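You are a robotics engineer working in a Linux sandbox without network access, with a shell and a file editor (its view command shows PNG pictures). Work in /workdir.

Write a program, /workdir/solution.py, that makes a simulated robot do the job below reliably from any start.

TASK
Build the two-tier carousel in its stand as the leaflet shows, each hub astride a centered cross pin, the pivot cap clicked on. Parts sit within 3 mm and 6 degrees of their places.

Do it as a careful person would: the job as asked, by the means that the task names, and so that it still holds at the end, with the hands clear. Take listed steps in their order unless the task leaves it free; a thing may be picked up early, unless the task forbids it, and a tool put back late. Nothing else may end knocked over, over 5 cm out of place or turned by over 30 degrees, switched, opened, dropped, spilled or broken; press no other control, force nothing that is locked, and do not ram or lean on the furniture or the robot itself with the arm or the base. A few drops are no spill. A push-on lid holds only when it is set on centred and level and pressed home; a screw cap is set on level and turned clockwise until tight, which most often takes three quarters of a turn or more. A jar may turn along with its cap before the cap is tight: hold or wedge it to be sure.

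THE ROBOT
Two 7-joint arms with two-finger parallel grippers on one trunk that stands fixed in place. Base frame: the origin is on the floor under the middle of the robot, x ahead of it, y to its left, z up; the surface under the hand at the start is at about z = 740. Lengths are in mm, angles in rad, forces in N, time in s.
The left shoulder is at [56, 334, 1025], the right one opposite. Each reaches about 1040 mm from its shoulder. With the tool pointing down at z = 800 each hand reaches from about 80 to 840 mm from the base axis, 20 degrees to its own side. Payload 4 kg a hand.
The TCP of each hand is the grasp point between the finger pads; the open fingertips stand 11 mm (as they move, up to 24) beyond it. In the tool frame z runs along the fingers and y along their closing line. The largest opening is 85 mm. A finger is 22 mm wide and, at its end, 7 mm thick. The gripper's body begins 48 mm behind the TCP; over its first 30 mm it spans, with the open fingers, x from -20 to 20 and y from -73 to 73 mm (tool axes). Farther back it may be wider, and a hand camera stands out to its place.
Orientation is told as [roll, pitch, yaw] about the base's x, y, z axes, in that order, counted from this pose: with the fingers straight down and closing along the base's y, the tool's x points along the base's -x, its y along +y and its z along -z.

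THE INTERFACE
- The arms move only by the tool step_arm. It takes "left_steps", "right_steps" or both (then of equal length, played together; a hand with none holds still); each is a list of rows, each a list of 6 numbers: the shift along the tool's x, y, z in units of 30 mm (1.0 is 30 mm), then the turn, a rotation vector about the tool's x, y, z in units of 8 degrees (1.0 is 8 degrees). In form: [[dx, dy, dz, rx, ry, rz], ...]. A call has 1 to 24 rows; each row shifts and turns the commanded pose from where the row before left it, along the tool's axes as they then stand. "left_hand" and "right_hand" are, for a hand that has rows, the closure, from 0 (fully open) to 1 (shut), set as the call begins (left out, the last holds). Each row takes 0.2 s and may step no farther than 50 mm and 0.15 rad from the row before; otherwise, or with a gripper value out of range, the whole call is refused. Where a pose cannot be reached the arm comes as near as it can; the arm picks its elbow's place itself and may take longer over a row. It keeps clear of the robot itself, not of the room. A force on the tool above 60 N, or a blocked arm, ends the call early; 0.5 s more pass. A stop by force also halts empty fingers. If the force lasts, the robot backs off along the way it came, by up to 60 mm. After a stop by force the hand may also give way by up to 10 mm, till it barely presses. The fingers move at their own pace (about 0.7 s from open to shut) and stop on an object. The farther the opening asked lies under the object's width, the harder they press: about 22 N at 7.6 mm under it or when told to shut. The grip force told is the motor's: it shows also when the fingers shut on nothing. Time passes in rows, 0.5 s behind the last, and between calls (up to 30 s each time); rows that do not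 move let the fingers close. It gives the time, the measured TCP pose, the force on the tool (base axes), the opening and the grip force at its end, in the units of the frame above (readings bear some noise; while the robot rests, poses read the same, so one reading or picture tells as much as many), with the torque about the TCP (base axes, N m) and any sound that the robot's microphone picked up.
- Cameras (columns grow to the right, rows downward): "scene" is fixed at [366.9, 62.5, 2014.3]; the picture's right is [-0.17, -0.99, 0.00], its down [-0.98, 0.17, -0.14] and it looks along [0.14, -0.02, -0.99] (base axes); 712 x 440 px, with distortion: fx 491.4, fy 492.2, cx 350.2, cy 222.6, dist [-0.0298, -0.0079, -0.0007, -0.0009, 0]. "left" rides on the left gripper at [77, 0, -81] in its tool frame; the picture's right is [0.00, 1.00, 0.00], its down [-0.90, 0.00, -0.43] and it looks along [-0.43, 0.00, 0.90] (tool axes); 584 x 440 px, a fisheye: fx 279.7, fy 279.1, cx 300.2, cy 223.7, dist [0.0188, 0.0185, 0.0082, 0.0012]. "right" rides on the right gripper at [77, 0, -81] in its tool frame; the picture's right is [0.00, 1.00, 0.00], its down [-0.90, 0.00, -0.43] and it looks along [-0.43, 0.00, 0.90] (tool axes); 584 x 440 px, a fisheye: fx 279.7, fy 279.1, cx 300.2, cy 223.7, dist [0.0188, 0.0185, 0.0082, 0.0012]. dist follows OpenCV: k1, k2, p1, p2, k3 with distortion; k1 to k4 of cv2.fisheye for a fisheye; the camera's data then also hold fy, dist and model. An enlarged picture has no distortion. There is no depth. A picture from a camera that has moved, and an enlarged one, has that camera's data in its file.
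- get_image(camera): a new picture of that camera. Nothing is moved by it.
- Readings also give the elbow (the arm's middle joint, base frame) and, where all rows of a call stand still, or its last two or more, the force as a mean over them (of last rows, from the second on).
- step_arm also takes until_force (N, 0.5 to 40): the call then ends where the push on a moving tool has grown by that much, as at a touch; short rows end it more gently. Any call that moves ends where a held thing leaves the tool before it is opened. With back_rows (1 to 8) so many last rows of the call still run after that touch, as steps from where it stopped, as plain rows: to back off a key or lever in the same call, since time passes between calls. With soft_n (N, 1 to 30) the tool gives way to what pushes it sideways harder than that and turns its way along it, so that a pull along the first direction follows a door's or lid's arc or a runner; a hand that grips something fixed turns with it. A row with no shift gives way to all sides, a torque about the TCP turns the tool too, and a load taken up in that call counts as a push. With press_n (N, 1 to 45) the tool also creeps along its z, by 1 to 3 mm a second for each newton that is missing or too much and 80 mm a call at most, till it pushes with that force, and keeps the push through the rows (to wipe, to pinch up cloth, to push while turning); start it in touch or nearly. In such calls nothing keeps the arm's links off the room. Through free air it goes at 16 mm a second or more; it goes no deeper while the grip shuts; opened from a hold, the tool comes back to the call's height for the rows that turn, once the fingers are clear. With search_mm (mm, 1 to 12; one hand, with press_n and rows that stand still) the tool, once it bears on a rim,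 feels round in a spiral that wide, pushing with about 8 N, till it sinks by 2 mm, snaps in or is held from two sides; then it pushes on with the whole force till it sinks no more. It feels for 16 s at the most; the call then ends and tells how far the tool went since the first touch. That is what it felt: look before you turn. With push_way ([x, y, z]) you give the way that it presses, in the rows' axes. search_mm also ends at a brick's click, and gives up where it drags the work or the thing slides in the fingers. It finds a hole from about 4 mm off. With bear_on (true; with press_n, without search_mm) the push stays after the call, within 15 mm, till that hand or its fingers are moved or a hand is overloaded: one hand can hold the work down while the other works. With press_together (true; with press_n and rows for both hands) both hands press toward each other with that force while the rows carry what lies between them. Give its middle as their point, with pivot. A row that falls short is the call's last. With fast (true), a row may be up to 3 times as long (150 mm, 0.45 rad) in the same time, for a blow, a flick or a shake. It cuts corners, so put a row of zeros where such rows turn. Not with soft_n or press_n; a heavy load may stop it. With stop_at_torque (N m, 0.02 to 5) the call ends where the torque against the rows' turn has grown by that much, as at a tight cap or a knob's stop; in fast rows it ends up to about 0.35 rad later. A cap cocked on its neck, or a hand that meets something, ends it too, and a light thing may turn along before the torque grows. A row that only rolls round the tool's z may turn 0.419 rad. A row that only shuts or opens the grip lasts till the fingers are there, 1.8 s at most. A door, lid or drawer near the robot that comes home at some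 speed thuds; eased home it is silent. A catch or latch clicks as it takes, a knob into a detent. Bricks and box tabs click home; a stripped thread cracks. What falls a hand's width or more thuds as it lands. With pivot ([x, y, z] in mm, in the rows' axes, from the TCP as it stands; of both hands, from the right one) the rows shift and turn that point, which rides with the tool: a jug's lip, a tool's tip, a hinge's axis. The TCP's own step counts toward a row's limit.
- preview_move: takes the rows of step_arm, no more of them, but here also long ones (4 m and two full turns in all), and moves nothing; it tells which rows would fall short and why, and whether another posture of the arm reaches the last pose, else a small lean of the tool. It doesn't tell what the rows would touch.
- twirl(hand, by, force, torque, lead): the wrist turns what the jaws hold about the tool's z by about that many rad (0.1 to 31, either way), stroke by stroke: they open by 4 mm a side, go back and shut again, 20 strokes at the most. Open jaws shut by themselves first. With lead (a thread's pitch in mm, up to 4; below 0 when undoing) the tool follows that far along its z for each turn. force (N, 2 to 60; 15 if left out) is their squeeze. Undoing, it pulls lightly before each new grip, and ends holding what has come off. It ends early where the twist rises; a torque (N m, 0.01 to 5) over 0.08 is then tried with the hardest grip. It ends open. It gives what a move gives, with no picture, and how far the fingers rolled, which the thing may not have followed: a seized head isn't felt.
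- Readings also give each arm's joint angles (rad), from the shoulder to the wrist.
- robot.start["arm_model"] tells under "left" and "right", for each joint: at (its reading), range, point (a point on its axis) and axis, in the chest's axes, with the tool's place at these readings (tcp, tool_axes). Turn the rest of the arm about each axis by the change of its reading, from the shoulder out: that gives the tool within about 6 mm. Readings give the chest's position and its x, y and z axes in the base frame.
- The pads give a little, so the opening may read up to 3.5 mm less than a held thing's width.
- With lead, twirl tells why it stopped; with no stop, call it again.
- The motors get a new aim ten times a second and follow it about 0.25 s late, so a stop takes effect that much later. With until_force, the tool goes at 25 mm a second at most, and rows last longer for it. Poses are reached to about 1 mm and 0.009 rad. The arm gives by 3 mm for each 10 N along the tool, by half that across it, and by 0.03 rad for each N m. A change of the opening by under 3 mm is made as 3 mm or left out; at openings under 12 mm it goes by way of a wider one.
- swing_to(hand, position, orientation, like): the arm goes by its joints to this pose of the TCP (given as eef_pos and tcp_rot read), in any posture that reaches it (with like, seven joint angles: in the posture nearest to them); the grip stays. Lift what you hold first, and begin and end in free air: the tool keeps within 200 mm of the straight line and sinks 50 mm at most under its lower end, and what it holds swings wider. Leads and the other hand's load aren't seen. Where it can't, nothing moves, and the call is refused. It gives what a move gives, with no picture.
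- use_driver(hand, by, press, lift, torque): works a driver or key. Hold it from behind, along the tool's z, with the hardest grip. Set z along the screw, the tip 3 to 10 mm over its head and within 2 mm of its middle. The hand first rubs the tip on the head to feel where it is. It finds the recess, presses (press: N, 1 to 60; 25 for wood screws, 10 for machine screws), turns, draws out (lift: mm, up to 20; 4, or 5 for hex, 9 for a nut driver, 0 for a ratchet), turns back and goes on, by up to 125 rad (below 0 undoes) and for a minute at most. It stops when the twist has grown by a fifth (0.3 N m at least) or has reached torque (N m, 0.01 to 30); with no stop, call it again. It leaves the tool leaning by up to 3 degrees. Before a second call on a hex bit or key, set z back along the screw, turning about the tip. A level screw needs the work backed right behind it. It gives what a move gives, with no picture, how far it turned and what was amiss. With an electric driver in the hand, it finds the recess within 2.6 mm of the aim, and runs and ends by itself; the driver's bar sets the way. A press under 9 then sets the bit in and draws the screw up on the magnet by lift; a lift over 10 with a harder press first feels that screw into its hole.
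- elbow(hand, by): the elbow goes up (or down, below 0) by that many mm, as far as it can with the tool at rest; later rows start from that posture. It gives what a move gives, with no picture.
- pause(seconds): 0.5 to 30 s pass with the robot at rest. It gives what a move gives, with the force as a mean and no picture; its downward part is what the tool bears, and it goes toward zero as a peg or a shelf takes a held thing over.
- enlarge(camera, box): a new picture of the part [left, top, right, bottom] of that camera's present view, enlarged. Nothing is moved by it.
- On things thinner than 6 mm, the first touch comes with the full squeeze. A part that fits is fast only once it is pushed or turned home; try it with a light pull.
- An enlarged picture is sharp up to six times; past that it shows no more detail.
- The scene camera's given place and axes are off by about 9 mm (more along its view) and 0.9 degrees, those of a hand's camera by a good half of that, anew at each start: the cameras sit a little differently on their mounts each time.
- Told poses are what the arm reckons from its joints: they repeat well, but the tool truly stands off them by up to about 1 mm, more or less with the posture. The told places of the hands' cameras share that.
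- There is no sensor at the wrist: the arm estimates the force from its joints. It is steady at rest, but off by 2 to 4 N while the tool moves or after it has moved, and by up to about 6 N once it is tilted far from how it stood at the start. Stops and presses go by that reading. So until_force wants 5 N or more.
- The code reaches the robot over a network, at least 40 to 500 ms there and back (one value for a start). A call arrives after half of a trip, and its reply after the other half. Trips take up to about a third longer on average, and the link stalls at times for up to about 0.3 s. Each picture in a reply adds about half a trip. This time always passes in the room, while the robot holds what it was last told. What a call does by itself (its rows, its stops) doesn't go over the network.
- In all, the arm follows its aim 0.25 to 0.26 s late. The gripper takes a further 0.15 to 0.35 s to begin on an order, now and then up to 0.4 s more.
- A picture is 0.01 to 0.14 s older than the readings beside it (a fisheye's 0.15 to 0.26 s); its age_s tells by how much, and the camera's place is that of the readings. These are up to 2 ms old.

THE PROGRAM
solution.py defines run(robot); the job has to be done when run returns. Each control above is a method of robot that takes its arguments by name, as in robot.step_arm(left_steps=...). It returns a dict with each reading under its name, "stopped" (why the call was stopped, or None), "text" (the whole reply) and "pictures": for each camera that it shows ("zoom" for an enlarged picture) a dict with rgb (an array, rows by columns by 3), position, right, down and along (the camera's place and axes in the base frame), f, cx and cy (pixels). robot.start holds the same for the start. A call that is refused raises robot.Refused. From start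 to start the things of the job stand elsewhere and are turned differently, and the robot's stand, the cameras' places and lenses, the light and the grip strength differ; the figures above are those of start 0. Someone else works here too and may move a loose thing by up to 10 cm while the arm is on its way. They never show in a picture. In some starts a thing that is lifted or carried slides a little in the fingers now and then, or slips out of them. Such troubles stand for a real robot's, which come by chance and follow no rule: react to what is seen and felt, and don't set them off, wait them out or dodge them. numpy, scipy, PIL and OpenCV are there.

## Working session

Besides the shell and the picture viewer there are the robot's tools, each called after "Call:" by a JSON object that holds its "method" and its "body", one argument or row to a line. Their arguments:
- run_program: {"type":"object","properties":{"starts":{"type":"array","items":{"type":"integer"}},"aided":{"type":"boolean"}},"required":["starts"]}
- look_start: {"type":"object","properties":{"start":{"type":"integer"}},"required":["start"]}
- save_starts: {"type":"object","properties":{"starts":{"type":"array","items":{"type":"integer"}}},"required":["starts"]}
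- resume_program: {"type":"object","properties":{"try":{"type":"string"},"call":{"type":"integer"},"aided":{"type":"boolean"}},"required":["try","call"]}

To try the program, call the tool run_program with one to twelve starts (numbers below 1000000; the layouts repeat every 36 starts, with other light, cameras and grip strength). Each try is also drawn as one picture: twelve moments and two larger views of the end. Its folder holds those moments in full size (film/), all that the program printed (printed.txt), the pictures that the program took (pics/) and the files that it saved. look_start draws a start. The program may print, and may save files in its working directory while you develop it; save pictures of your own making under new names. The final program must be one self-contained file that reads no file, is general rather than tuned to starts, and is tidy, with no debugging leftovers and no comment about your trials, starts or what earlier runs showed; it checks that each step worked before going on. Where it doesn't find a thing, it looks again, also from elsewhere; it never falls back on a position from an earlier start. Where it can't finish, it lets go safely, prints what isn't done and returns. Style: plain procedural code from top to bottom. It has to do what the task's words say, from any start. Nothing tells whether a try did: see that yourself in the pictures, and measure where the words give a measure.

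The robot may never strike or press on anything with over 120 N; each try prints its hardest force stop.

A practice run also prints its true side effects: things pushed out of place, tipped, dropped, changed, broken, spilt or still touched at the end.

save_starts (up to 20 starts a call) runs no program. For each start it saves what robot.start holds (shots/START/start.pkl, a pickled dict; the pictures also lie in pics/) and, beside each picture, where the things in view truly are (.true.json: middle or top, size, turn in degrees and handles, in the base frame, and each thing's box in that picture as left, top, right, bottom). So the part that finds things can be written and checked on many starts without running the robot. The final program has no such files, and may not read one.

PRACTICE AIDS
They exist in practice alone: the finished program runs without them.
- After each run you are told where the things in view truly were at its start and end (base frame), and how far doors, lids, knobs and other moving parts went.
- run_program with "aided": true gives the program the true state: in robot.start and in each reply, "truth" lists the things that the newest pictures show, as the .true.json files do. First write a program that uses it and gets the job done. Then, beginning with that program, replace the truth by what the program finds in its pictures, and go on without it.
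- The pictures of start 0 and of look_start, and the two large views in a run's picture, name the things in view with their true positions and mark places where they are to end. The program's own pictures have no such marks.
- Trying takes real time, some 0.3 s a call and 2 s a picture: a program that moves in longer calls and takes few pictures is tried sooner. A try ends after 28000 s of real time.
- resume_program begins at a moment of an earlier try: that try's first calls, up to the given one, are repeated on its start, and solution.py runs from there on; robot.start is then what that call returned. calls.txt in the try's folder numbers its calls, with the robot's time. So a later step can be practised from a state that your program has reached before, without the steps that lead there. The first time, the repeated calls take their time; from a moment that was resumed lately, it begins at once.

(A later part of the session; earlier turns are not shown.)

View /workdir/dev/m.png

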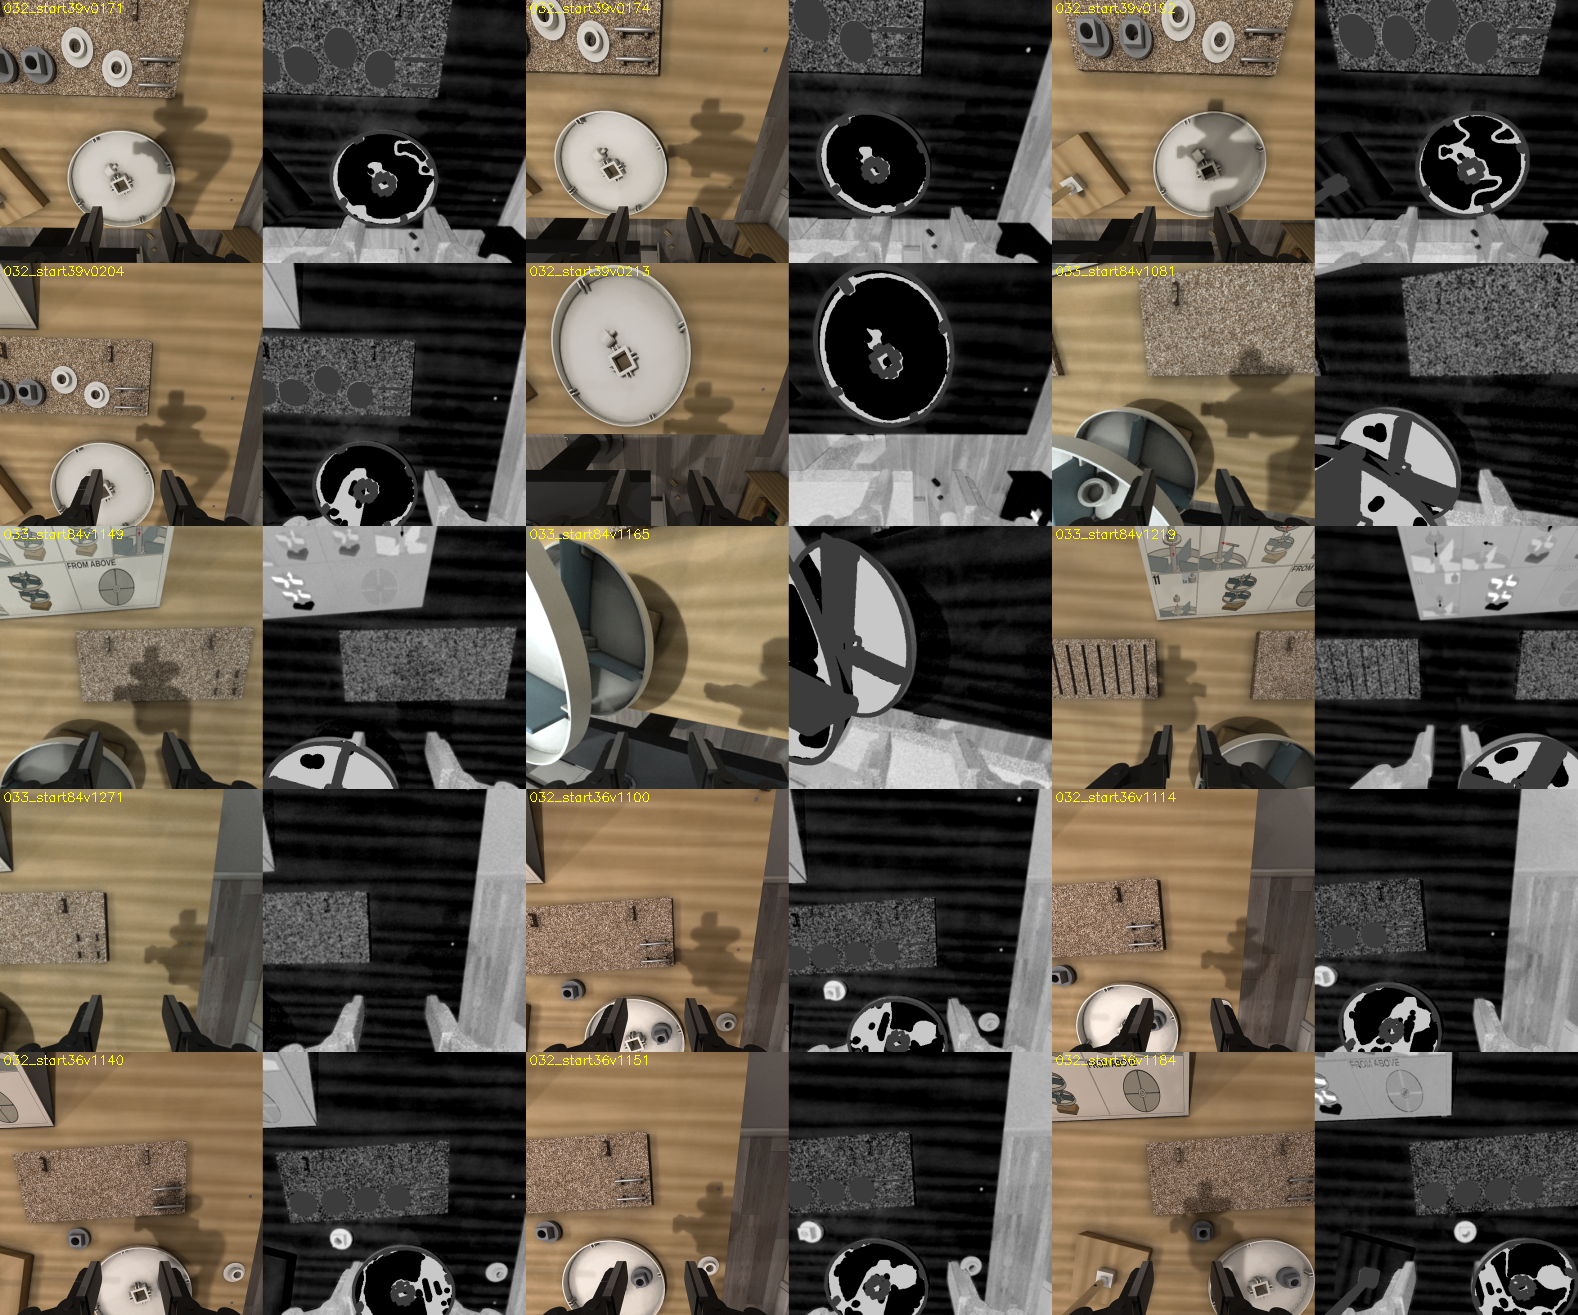

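```bash
cd /workdir && wc -l src/*.py && cat src/a_base.py src/b_vision.py
```

```text
  201 src/a_base.py
  141 src/b_vision.py
  330 src/c_arms.py
  355 src/d_find.py
  616 src/e_handle.py
   37 src/f_run.py
 1680 total
"""Builds the two-tier corner carousel as its leaflet shows.

Lengths are in mm and angles in rad. A pose is a 4 x 4 matrix in the base frame. Every part is
found with the hand cameras, which are calibrated first, by fitting a model of its edges.
"""
import math
from contextlib import suppress
from functools import lru_cache, reduce
from itertools import combinations, product

import cv2
import numpy as np
from numpy.linalg import inv, norm
from scipy.optimize import least_squares
from scipy.sparse.csgraph import dijkstra
from scipy.spatial import cKDTree
from scipy.spatial.transform import Rotation

# ---------------------------------------------------------------- poses

QUARTER = math.pi / 2


def shift(x=0.0, y=0.0, z=0.0):
    pose = np.eye(4)
    pose[:3, 3] = x, y, z
    return pose


def turn(x=0.0, y=0.0, z=0.0):
    pose = np.eye(4)
    pose[:3, :3] = Rotation.from_rotvec([x, y, z]).as_matrix()
    return pose


def spins(count):
    return [turn(z=2 * math.pi * k / count) for k in range(count)]


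def nudge(six):
    return shift(*six[:3]) @ turn(*six[3:])


def gap(a, b):
    """Shift and turn from pose a to pose b, in the axes of a."""
    d = inv(a) @ b
    return np.r_[d[:3, 3], Rotation.from_matrix(d[:3, :3]).as_rotvec()]


def carry(pose, points):
    return np.asarray(points, float) @ pose[:3, :3].T + pose[:3, 3]


def unit(v):
    return v / np.maximum(norm(v, axis=-1, keepdims=True), 1e-9)


def heading(pose):
    return math.atan2(pose[1, 0], pose[0, 0])


def lean(tilt):
    """The fingers point down and, by tilt, ahead along x; the camera trails behind them."""
    return turn(y=-tilt) @ np.diag([-1.0, 1.0, -1.0, 1.0])


# ---------------------------------------------------------------- the parts

TABLE_Z, FOAM_Z, SOCKET_Z = 740.0, 760.0, 796.0
FOOT, POLE_TOP, POLE_R, HOLES = 44.0, 279.0, 9.5, (39.0, 179.0)
HUB_SLOT, HUB_FLANGE, HUB_TOP, TRAY_FLOOR, TRAY_TOP, SLOT_R = 6.4, 16.5, 36.0, 3.8, 26.0, 79.4
PIN_HALF, CAP_BORE, CAP_TOP = 33.0, 12.5, 30.0
SAMPLES = 7


def pieces(curve, length, size):
    """Cuts a curve, given over 0..1, into short runs of sample points."""
    count = max(1, round(length / size))
    return curve((np.arange(count)[:, None] + np.linspace(0.05, 0.95, SAMPLES)) / count)


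def line(a, b, outward=(0, 0, 0), fillet=0.0, size=7.0):
    """A straight edge; a rounded one lies a little inside the sharp corner."""
    a, b, outward = np.array(a, float), np.array(b, float), unit(np.array(outward, float))
    trim = unit(b - a) * fillet
    a, b = a + trim - 0.414 * fillet * outward, b - trim - 0.414 * fillet * outward
    return [(run, outward, fillet) for run in pieces(lambda t: a + t[..., None] * (b - a), norm(b - a), size)]


def loop(curve, length, size):
    runs = pieces(lambda t: np.stack(np.broadcast_arrays(*curve(2 * math.pi * t)), -1), length, size)
    return [(run, np.zeros(3), 0.0) for run in runs]


def ring(radius, z, size=7.0):
    return loop(lambda a: (radius * np.cos(a), radius * np.sin(a), z), 6.3 * radius, min(size, 0.6 * radius))


def fourfold(edges):
    turns = [turn(z=k * QUARTER) for k in range(4)]
    return [(carry(t, run), carry(t, outward), fillet) for t in turns for run, outward, fillet in edges]


def block(low, high, fillet, size=7.0):
    edges = []
    for axis in range(3):
        for first, second in ((0, 0), (0, 1), (1, 0), (1, 1)):
            side = np.roll([0.5, first, second], axis)
            a = np.where(side == 1, high, low).astype(float)
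            b = np.where(side == 0, low, high).astype(float)
            edges += line(a, b, 2 * side - 1, fillet, size)
    return edges


def square_hole(half, z, fillet):
    return fourfold(line((half, -half, z), (half, half, z), (-1, 0, 1), fillet))


def cross_hole(z, side):
    return loop(lambda a: (side * np.sqrt(POLE_R ** 2 - (3.2 * np.cos(a)) ** 2), 3.2 * np.cos(a), z + 3.2 * np.sin(a)), 20, 1.7)


def solid(boxes=(), tubes=()):
    """A body of boxes (low corner, high corner) and of tubes round z (inner radius, outer radius, from, to)."""
    return dict(boxes=boxes, tubes=tubes, size=max(norm(np.abs(box).max(0)) for box in [*boxes, *[[t[1:]] for t in tubes]]))


def distance(shape, pose, points):
    """How far the points lie outside a body."""
    x, y, z = np.moveaxis(carry(inv(pose), points), -1, 0)
    radius = np.hypot(x, y)
    sides = [(a[0] - x, x - b[0], a[1] - y, y - b[1], a[2] - z, z - b[2]) for a, b in shape["boxes"]]
    sides += [((inner or -outer) - radius, radius - outer, bottom - z, z - top) for inner, outer, bottom, top in shape["tubes"]]
    return reduce(np.minimum, [reduce(np.maximum, side) for side in sides])


def skin(shape, pitch):
    """Points all over a body."""
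    def spaced(a, b):
        return np.linspace(a, b, math.ceil((b - a) / pitch) + 1)
    points = [(x, y, z) for a, b in shape["boxes"] for x, y, z in product(*map(spaced, a, b))
              if x in (a[0], b[0]) or y in (a[1], b[1]) or z in (a[2], b[2])]
    for inner, outer, bottom, top in shape["tubes"]:
        points += [(r * math.cos(s / r), r * math.sin(s / r), z)
                   for r in spaced(inner or outer, outer) for s in spaced(0, 6 * r) for z in spaced(bottom, top)]
    return np.array(points)


def model(edges, barrels=(), boxes=(), tubes=()):
    """A body with its edges. A barrel (radius, from, to) is a full tube that shows two side lines."""
    runs, outward, fillet = (np.array(column) for column in zip(*edges))
    shape = solid(boxes, [*tubes, *[(0, *barrel) for barrel in barrels]])
    return dict(shape, runs=runs, outward=outward, fillet=fillet, barrels=barrels, skin=skin(shape, 16))


SOCKET_BOX = ((-20, -20, -20), (20, 20, 0))
FOOT_BOX = ((-6.7, -6.7, -FOOT), (6.7, 6.7, 0))
HUB_BOX = ((-15, -15, HUB_FLANGE), (15, 15, HUB_TOP))
BOSS_BOX = ((-22, -22, TRAY_FLOOR), (22, 22, TRAY_TOP))
PLATE_BOX = ((-56.5, -2.5, -25), (56.5, 2.5, 25))
RIB_BOXES = [((x, y - 1.65, TRAY_FLOOR), (x + 8.9, y + 1.65, TRAY_TOP)) for x in (22, 127.9) for y in (-4.27, 4.27)]
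LUG = [(10.5, 3.5, 0), (19.8, 3.5, 0), (14.6, 14.6, 0), (3.5, 19.8, 0), (3.5, 10.5, 0)]
MODELS = {
    "socket": model(block(*SOCKET_BOX, 1.0) + square_hole(6.85, 0, 1.0), boxes=[SOCKET_BOX, ((-90, -90, -56), (90, 90, -20))]),
    "pole": model(block(*FOOT_BOX, 1.0) + ring(POLE_R, 0, 3) + ring(POLE_R - 1.5, POLE_TOP, 3) + ring(POLE_R, POLE_TOP - 1.5, 3)
                  + [e for z in HOLES for side in (-1, 1) for e in cross_hole(z, side)],
                  barrels=[(POLE_R, 0, POLE_TOP - 1.5)], boxes=[FOOT_BOX]),
    "pin": model(2 * (ring(2, -33) + ring(2, 33)) + ring(3, -31) + ring(3, 31), barrels=[(3, -31, 31)]),
    "hub": model(block(*HUB_BOX, 1.0) + ring(9.75, HUB_TOP) + ring(28, HUB_FLANGE) + ring(28, HUB_SLOT)
                 + fourfold([e for k in range(5) for e in line(LUG[k - 1], LUG[k], (0, 0, -1))]),
                 barrels=[(28, HUB_SLOT, HUB_FLANGE)], boxes=[HUB_BOX]),
    "tray": model(block(*BOSS_BOX, 1.0) + square_hole(15.1, TRAY_TOP, 1.0) + ring(140.9, TRAY_TOP, 14) + ring(136.7, TRAY_TOP, 14)
                  + fourfold([e for box in RIB_BOXES for e in block(*box, 1.0, 9) if norm(e[0][-1] - e[0][0]) > 3]),
                  boxes=[BOSS_BOX], tubes=[(136.7, 140.9, 0, TRAY_TOP), (15, 140, 0, TRAY_FLOOR)]),
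    "partition": model(block(*PLATE_BOX, 1.0, 11) + 4 * [e for e in block(*PLATE_BOX, 1.0) if np.ptp(e[0][:, 1]) > 1], boxes=[PLATE_BOX]),
    "collar": model(ring(29, 0) + ring(29, 4) + ring(16, 4) + ring(16, 18) + ring(10.3, 18), barrels=[(29, 0, 4), (16, 4, 18)]),
    "cap": model(ring(13.5, 0) + ring(13.5, 18) + ring(4.5, 18) + ring(4.5, 29) + ring(3.5, 30),
                 barrels=[(13.5, 0, 18), (4.5, 18, 29)]),
}
FOCUS = dict(socket=((0, 0, -5), 45), pole=((0, 0, 15), 85), pin=((0, 0, 0), 48), hub=((0, 0, 18), 48), tray=((0, 0, 12), 65),
             partition=((0, 0, 10), 80), collar=((0, 0, 9), 45), cap=((0, 0, 15), 35))


def focus(kind, pose):
    """The middle and the radius of the ball that holds a part's telling features."""
    point, radius = FOCUS[kind]
    return carry(pose, point), radius


def toppled(kind, pose):
    """Whether a part that should stand upright lies on its side or its head."""
    return kind not in ("pole", "pin") and pose[2, 2] < 0.6


def lowest(kind, pose):
    return carry(pose, MODELS[kind]["runs"])[..., 2].min()


def floor_under(kind, pose):
    level = lowest(kind, pose) + 10 if toppled(kind, pose) else focus(kind, pose)[0][2]
    return FOAM_Z if level > FOAM_Z else TABLE_Z


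# ---------------------------------------------------------------- fitting a part to pictures

MOUNT = np.array([[0, -0.9028, -0.43, 77], [1, 0, 0, 0], [0, -0.43, 0.9028, -81], [0, 0, 0, 1]])
mount_error = {}


def camera_pose(view):
    return view["tool"] @ MOUNT @ nudge(mount_error[view["hand"]])


def project(view, points):
    """Pixels of the points, and their depths."""
    local = carry(inv(camera_pose(view)), points)
    depth = np.maximum(local[..., 2], 1.0)
    return local[..., :2] / depth[..., None] * view["f"] + view["centre"], depth


def sample(image, pixels):
    pixels = pixels.astype(np.float32)
    return cv2.remap(image, pixels[..., 0], pixels[..., 1], cv2.INTER_LINEAR, borderMode=cv2.BORDER_REPLICATE)


def in_picture(view, pixels):
    return np.all((pixels > 2) & (pixels < np.array(view["image"].shape[1::-1]) - 3), axis=-1)


def fingertip(width):
    """How far the fingertips stand beyond the TCP."""
    return 24.3 - 13.3 * ((width - 6) / 79) ** 2


def gripper_shape(width):
    tip, half, span = fingertip(width), width / 2, 64 + width / 8.5
    finger = [((-11, half, tip - 6), (11, half + 7, tip)), ((-11, half, tip - 39), (11, half + 14, tip - 6)),
              ((-20, half + 2, -55), (20, half + 30, tip - 39))]
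    mirrored = [((a[0], -b[1], a[2]), (b[0], -a[1], b[2])) for a, b in finger]
    return solid(finger + mirrored + [((-20, -span, -105), (13, span, -50))])


@lru_cache(None)
def hand_skin(width):
    behind = solid([((-53, -15, -117), (-29, 15, -79)), ((0, -48, -166), (76, 48, -128))], [(0, 38, -128, -95)])
    camera = product(((62, -88), (73, -83), (84, -78), (90, -90), (96, -101), (75, -111)), (-13, 0, 13))
    return np.vstack([skin(gripper_shape(width), 15), skin(behind, 17), [(x, y, z) for (x, z), y in camera]])


def hidden(shape, pose, eye, points, margin):
    """Which of the points a body, grown by the margin, hides from the eye."""
    rays = points[..., None, :] + (eye - points)[..., None, :] * np.linspace(0.07, 0.92, 90)[:, None] ** 2
    return np.any(distance(shape, pose, rays) < margin, axis=-1)


def visible_edges(kind, pose, view, others):
    """Runs of edge points of a part that this view should show, in the base frame."""
    shape, eye = MODELS[kind], camera_pose(view)[:3, 3]
    local_eye = carry(inv(pose), eye)
    runs, outward = shape["runs"], shape["outward"]
    along, sight = unit(runs[:, -1] - runs[:, 0]), local_eye - runs[:, SAMPLES // 2]
    sight = unit(sight - along * np.sum(sight * along, 1, keepdims=True))
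    facing = np.sum(outward * sight, 1, keepdims=True)
    rim = np.where(facing < 0.707, unit(outward - facing * sight) - outward, 0)
    runs = (runs + (shape["fillet"][:, None] * rim)[:, None])[facing[:, 0] > -0.7]
    for radius, bottom, top in shape["barrels"]:
        half = math.acos(min(1.0, radius / max(norm(local_eye[:2]), 1e-6)))
        for angle in math.atan2(local_eye[1], local_eye[0]) + np.array([-half, half]):
            x, y = radius * math.cos(angle), radius * math.sin(angle)
            runs = np.concatenate([runs, [edge[0] for edge in line((x, y, bottom), (x, y, top))]])
    runs = carry(pose, runs)
    pixels, depth = project(view, runs)
    shown = norm(pixels[:, -1] - pixels[:, 0], axis=1) * depth[:, 0] / view["f"] / norm(runs[:, -1] - runs[:, 0], axis=1)
    runs = runs[np.all(in_picture(view, pixels), 1) & (shown > 0.2) & (runs[:, SAMPLES // 2, 2] > view["floor"])]
    blockers = [(shape, pose, -0.5), (gripper_shape(view["width"]), view["tool"], 0.6)]
    for blocker, where, margin in blockers + [(MODELS[name], where, 0.5) for name, where in [*others, *view["load"]]]:
        runs = runs[~np.any(hidden(blocker, where, eye, runs[:, [0, -1]], margin), 1)]
    return runs


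def edge_candidates(view, runs, basis, reach):
    """For each run: how a nudge in the basis moves it across itself, and the clearest image edges beside it (mm)."""
    pixels, depth = project(view, runs)
    scale = view["f"] / depth[:, SAMPLES // 2]
    across = unit(np.gradient(pixels, axis=1))[..., ::-1] * [1, -1]
    middle = carry(inv(basis), runs[:, SAMPLES // 2])
    jacobian = np.stack([np.sum((project(view, carry(basis @ nudge(step), middle))[0] - pixels[:, SAMPLES // 2])
                                * across[:, SAMPLES // 2], 1) for step in np.eye(6) * 1e-4], 1) / 1e-4 / scale[:, None]
    blur = max(1.1, np.median(scale) * max(0.15, reach / 30))
    pitch = blur / np.median(scale) / 1.5
    offsets = np.arange(-math.ceil(reach / pitch) - 2, math.ceil(reach / pitch) + 3) * pitch
    grid = pixels[:, :, None] + across[:, :, None] * (offsets * scale[:, None, None])[..., None]
    colour = sample(cv2.GaussianBlur(view["image"], (0, 0), blur), grid.reshape(-1, len(offsets), 2))
    slope = 3.75 * np.gradient(colour.reshape(*grid.shape[:3], 3), axis=2)
    contrast = np.sqrt(np.mean(slope.mean(1) ** 2, -1))
    clarity = contrast ** 2 / (contrast ** 2 + 0.7 * slope.var(1).mean(-1) + 0.04 ** 2)
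    before, here, after = contrast[:, :-2], contrast[:, 1:-1], contrast[:, 2:]
    usable = (here > before) & (here >= after) & in_picture(view, grid[:, SAMPLES // 2, 1:-1])
    strength = np.where(usable, clarity[:, 1:-1] * (0.7 + 0.3 * here / (here + 0.15)), 0)
    place = offsets[1:-1] + pitch * np.clip(0.5 * (before - after) / np.minimum(before - 2 * here + after, -1e-9), -0.5, 0.5)
    best = np.argsort(-strength, axis=1)[:, :6]
    return jacobian, np.take_along_axis(place, best, 1), np.take_along_axis(strength, best, 1)


def fit(kind, guess, views, spread, basis=None, others=()):
    """The pose of a part that best explains the views, and the share of its edges that are seen there.

    spread says how far the guess may be off along and about the axes of the basis, which is the part itself if none is given.
    """
    basis = guess if basis is None else basis
    spread, local, x = np.array(spread, float), inv(basis) @ guess, np.zeros(6)
    random, expected = np.random.default_rng(0), 0
    finest = max(0.25, 0.6 * min(project(view, guess[:3, 3])[1] / view["f"] for view in views))
    start = float(np.clip(max(spread[:3].max(), 25 * spread[3:].max()) / 2, 2 * finest, 4.0))
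    for stage, tolerance in enumerate(np.geomspace(start, finest, 4)):
        here = basis @ nudge(x)
        reach = max(1.5, 6 * tolerance)
        found = [(view, visible_edges(kind, here @ local, view, others)) for view in views]
        found = [edge_candidates(view, runs, here, reach) for view, runs in found if len(runs)]
        if sum(len(f[0]) for f in found) < 6:
            return guess, 0.0
        jacobian, place, strength = (np.concatenate(column) for column in zip(*found))
        jacobian, start_at, expected = jacobian * spread, x / spread, expected or len(place)

        def agreement(steps):
            miss = (steps @ jacobian.T)[..., None].astype(np.float32) - place.astype(np.float32)
            return strength * np.exp(-0.5 * (miss / tolerance) ** 2)

        def best_of(steps):
            return steps[np.argmax(agreement(steps).max(-1).sum(-1) - 0.3 * np.sum((start_at + steps) ** 2, -1))]

        step = best_of(np.vstack([np.zeros(6), random.normal(0, tolerance / start, (600 if stage == 0 else 150, 6))]))
        for direction in np.linalg.svd(jacobian, full_matrices=False)[2]:
            span = min(2.5, reach / max(np.abs(jacobian @ direction).max(), 1e-6))
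            step = best_of(step + np.linspace(-span, span, 31)[:, None] * direction)
        for _ in range(8):
            match = agreement(step)
            weight = match.max(1) / (2 * tolerance) ** 2
            target = place[np.arange(len(place)), match.argmax(1)]
            step = np.linalg.solve(jacobian.T * weight @ jacobian + np.eye(6), jacobian.T @ (weight * target) - start_at)
        x = gap(basis, here @ nudge(step * spread))
    return basis @ nudge(x) @ local, float(np.sum(agreement(step).max(1)) / max(len(place), expected))
```

```bash
cd /workdir && cat src/c_arms.py
```

```text
# ---------------------------------------------------------------- talking to the robot

HANDS = ("right", "left")
ROW_UNITS = np.array([30.0] * 3 + [math.radians(8)] * 3)
session = {"random": np.random.default_rng(0)}
now, aim, opening = {}, {}, {}
parts, held, fitted, job = {}, {}, {}, {}


class Trouble(Exception):
    """A step did not go as it should."""


class NoWay(Trouble):
    """An arm cannot get to a place."""


class Lost(Trouble):
    """The part in work is not where it was taken to be."""


class Slip(Lost):
    """A part has left the hand."""


def kind_of(name):
    return name.split()[0]


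def other_hand(hand):
    return HANDS[hand == "right"]


def call(control, **arguments):
    """Works one of the robot's controls, and returns why it stopped short, if it did."""
    now.update(getattr(session["robot"], control)(**arguments))
    session["at rest"] = control in ("pause", "enlarge")
    job["clicked"] = job.get("clicked") or any(sound in now["text"] for sound in ("snap", "click"))
    for hand, (name, in_hand) in list(held.items()):
        if "left the tool" in now["text"] or now[hand + "_width"] < opening[hand] - 3:
            del held[hand]
            parts[name], aim[hand] = tool(hand) @ in_hand, tool(hand)
            raise Slip("the %s slipped out of the fingers" % name)
    return now["stopped"] or ("out of reach" if "out of reach" in now["text"] else None)


def rest():
    if not session["at rest"]:
        call("pause", seconds=0.5)


def tool(hand):
    pose = shift(*now[hand + "_eef_pos"])
    pose[:3, :3] = Rotation.from_euler("xyz", now[hand + "_tcp_rot"]).as_matrix()
    return pose @ lean(0)


def joints(hand):
    return np.array(now[hand + "_joint angles"], float)


def move(hand, goal, pace=25.0, **options):
    """Takes the tool straight to a pose, by at most pace mm a row. Returns why it stopped short, if it did."""
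    start, way = aim[hand], gap(aim[hand], goal)
    count = max(1, math.ceil(norm(way[:3]) / pace), math.ceil(norm(way[3:]) / 0.1))
    poses = [start @ nudge(way * k / count) for k in range(count + 1)]
    rows = [(gap(a, b) / ROW_UNITS).tolist() for a, b in zip(poses, poses[1:])]
    for first in range(0, count, 24):
        stopped = call("step_arm", **{hand + "_steps": rows[first:first + 24]}, **options)
        if stopped:
            done = np.clip(gap(start, tool(hand))[:3] @ way[:3] / max(way[:3] @ way[:3], 1e-6), 0, 1)
            aim[hand] = start @ nudge(way * done) if "on the row's line" in stopped else tool(hand)
            return stopped
    aim[hand] = goal
    return None


def settle(hand, goal):
    """Takes the tool gently to a pose, and makes up for it where the arm sags. Returns why it stopped short, if it did."""
    stopped = move(hand, goal, 4, until_force=8)
    for _ in range(0 if stopped else 2):
        rest()
        miss = goal[:3, 3] - tool(hand)[:3, 3]
        if not 1.0 < norm(miss) < 4.0:
            break
        move(hand, shift(*(miss - 0.4 * unit(miss))) @ goal)
        aim[hand] = goal
    return stopped


def grip(hand, width):
    if width != opening[hand]:
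        opening[hand] = width
        call("step_arm", **{hand + "_steps": [[0.0] * 6], hand + "_hand": 1 - width / 85})


def look(hand, point, radius, floor=0.0):
    """An enlarged picture of the ball round a point; edges below the floor are taken as hidden."""
    rest()
    lens = session["lenses"][hand]
    ray = carry(inv(tool(hand) @ MOUNT @ nudge(mount_error[hand])), point)
    middle = [lens["cx"], lens["cy"]] + lens["f"] * math.atan2(norm(ray[:2]), ray[2]) * unit(ray[:2])
    half = np.clip(lens["f"] * math.atan(radius / norm(ray)), 48, 170)
    corner = np.clip(middle - half, 0, np.array(lens["rgb"].shape[1::-1]) - 2 * half)
    call("enlarge", camera=hand, box=[int(v) for v in np.r_[corner, corner + 2 * half]])
    picture, where = now["pictures"]["zoom"], tool(hand)
    axes = np.transpose([picture["right"], picture["down"], picture["along"]])
    where[:3, :3] = Rotation.from_matrix(axes @ MOUNT[:3, :3].T).as_matrix()
    return dict(hand=hand, tool=where, width=now[hand + "_width"], f=picture["f"], centre=np.array([picture["cx"], picture["cy"]]),
                image=np.log(picture["rgb"].astype(np.float32) + 12), floor=floor,
                load=[(kind_of(held[hand][0]), where @ held[hand][1])] if hand in held else [])


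# ---------------------------------------------------------------- planning the arms' ways

ARM_RADIUS = 52.0
TRUNK = solid([((-400, -120, 0), (0, 120, 2000)), ((0, -390, 0), (115, -275, 1060)), ((0, 275, 0), (115, 390, 1060))])
LEAFLET = solid([((0, -1000, 0), (500, 1000, 330))])
PIN_RESTS = solid([((-9, -15, z), (9, 0, z + 6)) for z in (-25, 19)])
arms, furniture = {}, [(TRUNK, np.eye(4))]


def learn_arm(hand, start):
    told = start["arm_model"][hand]
    chest = shift(*start["chest position"])
    chest[:3, :3] = np.transpose(start["chest axes"])
    points, axes = carry(chest, told["point"]), unit(np.array(told["axis"]) @ chest[:3, :3].T)
    twists = np.zeros((7, 4, 4))
    twists[:, :3, :3] = np.cross(np.eye(3), axes[:, None])
    twists[:, :3, 3] = np.cross(points, axes)
    end = shift(*told["tcp"])
    end[:3, :3] = Rotation.from_matrix(np.transpose(told["tool_axes"])).as_matrix()
    arms[hand] = dict(at=np.array(told["at"]), range=np.array(told["range"]), points=points, axes=axes, twists=twists, tool=chest @ end)


def forward(hand, q):
    """Tool poses, joint places and joint axes for a batch of joint angles."""
    arm = arms[hand]
    angle = (np.atleast_2d(q) - arm["at"])[..., None, None]
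    frames = np.eye(4) + np.sin(angle) * arm["twists"] + (1 - np.cos(angle)) * (arm["twists"] @ arm["twists"])
    for joint in range(1, 7):
        frames[:, joint] = frames[:, joint - 1] @ frames[:, joint]
    points, axes = (np.einsum("njab,jb->nja", frames[..., :3, :3], arm[key]) for key in ("points", "axes"))
    return frames[:, -1] @ arm["tool"], points + frames[..., :3, 3], axes


def solve(hand, q, goals, rounds):
    """Joint angles near q for the goals, with the elbow up, and whether they reach them."""
    readiness = np.array([1, 1, 1, 1, 2, 2, 6])
    for _ in range(rounds):
        poses, points, axes = forward(hand, q)
        twist = Rotation.from_matrix(goals[:, :3, :3] @ poses[:, :3, :3].transpose(0, 2, 1)).as_rotvec()
        error = np.c_[(goals[:, :3, 3] - poses[:, :3, 3]) / 300, twist]
        effect = np.concatenate([np.cross(axes, poses[:, None, :3, 3] - points) / 300, axes], 2)
        eased = effect * readiness[:, None]
        step = (eased @ np.linalg.solve(effect.transpose(0, 2, 1) @ eased + 2e-3 * np.eye(6), error[..., None]))[..., 0]
        q = q + step / np.maximum(1, 1.5 * np.abs(step).max(1, keepdims=True))
        q[:, [1, 3]] = np.maximum(q[:, [1, 3]], [-0.6, 0.05])
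    return q, norm(error, axis=1) < 0.004


def arm_spine(points):
    """Points along the middle of the upper arm, the forearm and the wrist."""
    ends = np.stack([points[:, 2], points[:, 3], points[:, 5], points[:, 5] + 1.05 * (points[:, 6] - points[:, 5])], 1)
    share = np.linspace(0, 1, 8)[:, None, None]
    return (ends[:, None, :-1] * (1 - share) + ends[:, None, 1:] * share).reshape(len(points), -1, 3)


def clearance(hand, q, width, load=None, skip=(), floor=FOAM_Z):
    """How near the arm, the hand and its load (name, pose in the hand) come to other things: a row a posture, a column a thing."""
    poses, points, _ = forward(hand, q)
    body = hand_skin(width)
    if load:
        body = np.vstack([body, carry(load[1], MODELS[kind_of(load[0])]["skin"])])
    spine = arm_spine(points)
    cloud = np.concatenate([spine, body @ poses[:, :3, :3].transpose(0, 2, 1) + poses[:, None, :3, 3]], 1)
    girth = np.r_[np.full(spine.shape[1], ARM_RADIUS), np.where(body[:, 2] < -45, 4, 0)]
    low, high = cloud.min(1) - 2 * ARM_RADIUS, cloud.max(1) + 2 * ARM_RADIUS
    room = [(cloud[..., 2] - floor - girth).min(1)]
    for shape, pose in furniture + [(MODELS[kind_of(name)], pose) for name, pose in parts.items() if name not in skip]:
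        free = np.full(cloud.shape[:2], 2 * ARM_RADIUS)
        if np.any(np.all((low < pose[:3, 3] + shape["size"]) & (high > pose[:3, 3] - shape["size"]), 1)):
            near = np.abs(cloud - pose[:3, 3]).max(-1) < shape["size"] + 2 * ARM_RADIUS
            free[near] = distance(shape, pose, cloud[near])
        room.append((free - girth).min(1))
    other = other_hand(hand)
    if other not in skip:
        wrist = carry(tool(other), [(0, 0, -20), (0, 0, -75), (40, 0, -115)])
        other_spine = np.vstack([arm_spine(forward(other, joints(other))[1])[0], wrist])
        room.append((cKDTree(other_spine).query(cloud, distance_upper_bound=200)[0] - 1.5 * ARM_RADIUS - girth).min(1))
    return np.minimum(np.transpose(room), ARM_RADIUS)


def slack(hand, q):
    """How far each posture is from the ends of the joints' ranges and from a stretched elbow."""
    limits = arms[hand]["range"]
    return np.minimum(np.minimum(q - limits[:, 0], limits[:, 1] - q).min(1) - 0.08, q[:, 3] - 0.3)


def postures(hand, ways, width, skip=(), floor=FOAM_Z):
    """For each way (tool poses passed in turn): the best posture to begin it in, and its ease, 0 if there is none."""
    ways, arm = np.array(ways), arms[hand]
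    swivel = np.tile([-1.0, -0.5, 0, 0.5, 1.0], len(ways))
    goals = np.repeat(ways, 5, 0)
    wrist = goals[:, 0, :3, 3] - 309 * goals[:, 0, :3, 2] - arm["points"][1]
    q = np.tile([0, 0.7, 0, 1.4, 0, 1.0, 0], (len(goals), 1))
    q[:, 0], q[:, 2] = arm["axes"][0, 2] * np.arctan2(wrist[:, 1], wrist[:, 0]) + swivel, 0.8 * swivel
    q = (solve(hand, q, goals[:, 0], 16)[0] + math.pi) % (2 * math.pi) - math.pi
    passed, margin = [], np.full(len(q), 0.4)
    for goal in goals.transpose(1, 0, 2, 3):
        q, reached = solve(hand, q, goal, 6)
        margin = np.min([margin, slack(hand, q), np.abs(q[:, 5]) + 0.05, np.where(reached, 1, -1)], 0)
        passed.append(q)
    ease = np.maximum(margin / 0.4, 0)
    if ease.any():
        room = np.min([clearance(hand, q[ease > 0], width, None, skip, floor) for q in passed], (0, 2))
        ease[ease > 0] *= np.clip(room / 25, 0, 1) ** 0.5
    ease *= np.exp(-0.1 * np.abs(swivel) - 0.08 * np.abs(passed[0] - joints(hand)).max(1))
    best = ease.reshape(-1, 5).argmax(1) + 5 * np.arange(len(ways))
    return passed[0][best], ease[best]


def farthest(hand, poses):
    """The last in a row of poses, leading away from the present one, that the arm gets to without coming close to anything."""
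    poses = np.array([aim[hand], *poses])
    q, reached = solve(hand, np.tile(joints(hand), (len(poses), 1)), poses, 8)
    room = clearance(hand, q, opening[hand], held.get(hand))
    free = reached & (slack(hand, q) > -0.1) & np.all(room > np.minimum(room[0] - 1, 8), 1)
    return poses[np.argmin(np.r_[free[1:], False])]


def waypoints(hand, ends):
    """Postures to pass through: backed off from either end, raised from there, and scattered between the two."""
    random = session["random"]
    exits = np.array(list(product((0, 1), (0, 55, 120), (0, 60, 130, 220, 330))))
    share = np.r_[exits[:, 0], np.clip(random.uniform(-0.2, 1.2, 210), 0, 1)][:, None]
    between = ends[0] + share * (ends[1] - ends[0])
    poses = forward(hand, between)[0]
    poses[:30, :3, 3] += np.outer(exits[:, 2], [0, 0, 1]) - exits[:, 1:2] * poses[:30, :3, 2]
    poses[30:, :3, 3] += random.uniform([-160, -130, -60], [100, 130, 380], (210, 3))
    scattered = between[140:] + random.normal([0, -0.15, 0, 0, 0, 0, 0], [0.2, 0.2, 0.2, 0.2, 0.4, 0.4, 0.4], (100, 7))
    return np.vstack([solve(hand, between[:140], poses[:140], 10)[0], scattered])


def passable(hand, a, b, needed):
    """Whether the straight joint move from a to b keeps near a straight line and leaves the room needed."""
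    q = np.linspace(a, b, 4 + int(np.abs(a - b) @ [35, 35, 25, 25, 15, 15, 6]))
    places = forward(hand, q)[0][:, :3, 3]
    return (norm(places - np.linspace(places[0], places[-1], len(q)), axis=1).max() < 150
            and places[:, 2].min() > places[[0, -1], 2].min() - 35
            and all(np.all(clearance(hand, some, opening[hand], held.get(hand)) > needed) for some in (q[2::5], q)))


def route(hand, goal):
    """Postures that lead from the present one to the goal by straight joint moves that touch nothing; none if no way is found."""
    ends = np.array([joints(hand), goal])
    nodes = waypoints(hand, ends)
    nodes = np.vstack([ends, nodes[slack(hand, nodes) > 0]])
    room = clearance(hand, nodes, opening[hand], held.get(hand))
    usable = np.all(room > np.clip(room[:2].min(0) - 2, 10, 28), 1)
    usable[:2] = True
    nodes, room = nodes[usable], room[usable]
    apart = np.abs(nodes[:, None] - nodes)
    length = apart.max(-1) + 0.3 * apart[..., :4].sum(-1)
    tight = np.maximum(0, 30 - room.min(1)) / 15
    cleared, blocked = np.zeros((2, *length.shape), bool)
    for _ in range(300):
        risk = (0.03 * blocked.sum(0)[:, None] * apart[..., :6].max(-1) ** 2 + tight[:, None]) * ~cleared
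        before, path = dijkstra((0.5 + length + risk + risk.T) * ~blocked, indices=1, return_predecessors=True)[1], [0]
        if before[0] < 0:
            break
        while path[-1] != 1:
            path.append(before[path[-1]])
        legs = [leg for leg in zip(path, path[1:]) if not cleared[leg]]
        if not legs:
            return nodes[path]
        a, b = max(legs, key=lambda leg: risk[leg] + risk[leg[::-1]])
        verdict = cleared if passable(hand, nodes[a], nodes[b], np.minimum(24, np.minimum(room[a], room[b]) - 3)) else blocked
        verdict[a, b] = verdict[b, a] = True
    return []


def swing(hand, posture, goal=None, splits=4):
    """One straight joint move. A long one, or one that the arm refuses, is made in halves."""
    pose = forward(hand, posture)[0][0] if goal is None else goal
    if np.abs(posture - joints(hand)).max() < 1.8 or not splits:
        angles = Rotation.from_matrix((pose @ lean(0))[:3, :3]).as_euler("xyz")
        try:
            stopped = call("swing_to", hand=hand, position=pose[:3, 3].tolist(), orientation=angles.tolist(), like=posture.tolist())
        except session["robot"].Refused:
            if not splits:
                raise Trouble("the %s arm refuses its way" % hand)
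        else:
            aim[hand] = tool(hand) if stopped else pose
            if stopped:
                raise Trouble("the %s arm was stopped on its way: %s" % (hand, stopped))
            return
    swing(hand, (joints(hand) + posture) / 2, None, splits - 1)
    swing(hand, posture, goal, splits - 1)


def begin(hand, ways, liking=1.0, **surroundings):
    """Swings the arm, round whatever is in between, to the start of the easiest of these ways. Returns that way's number."""
    q, ease = postures(hand, ways, opening[hand], **surroundings)
    ease *= liking
    if ease.max() <= 0:
        raise NoWay("a place is out of the %s arm's reach" % hand)
    for _ in range(8):
        best = np.argmax(ease)
        session["path"] = route(hand, q[best])
        if len(session["path"]):
            for node in session["path"][1:-1]:
                swing(hand, node)
            swing(hand, q[best], ways[best][0])
            return best
        ease[np.abs(q - q[best]).max(1) < 0.6] /= 2
    raise NoWay("there is no free way for the %s arm" % hand)


def handier(ways, liking=1.0):
    """The hand that follows one of these ways most easily. The other one is taken out of its way."""
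    hand = max(HANDS, key=lambda hand: np.max(postures(hand, ways, opening[hand], HANDS)[1] * liking))
    park(other_hand(hand))
    return hand


def park(hand):
    place = shift(300, 520 if hand == "left" else -520, 1080)
    if hand not in held and norm(tool(hand)[:3, 3] - place[:3, 3]) > 20:
        begin(hand, [[place @ turn(z=k * math.pi / 4) @ lean(0)] for k in range(8)])
```

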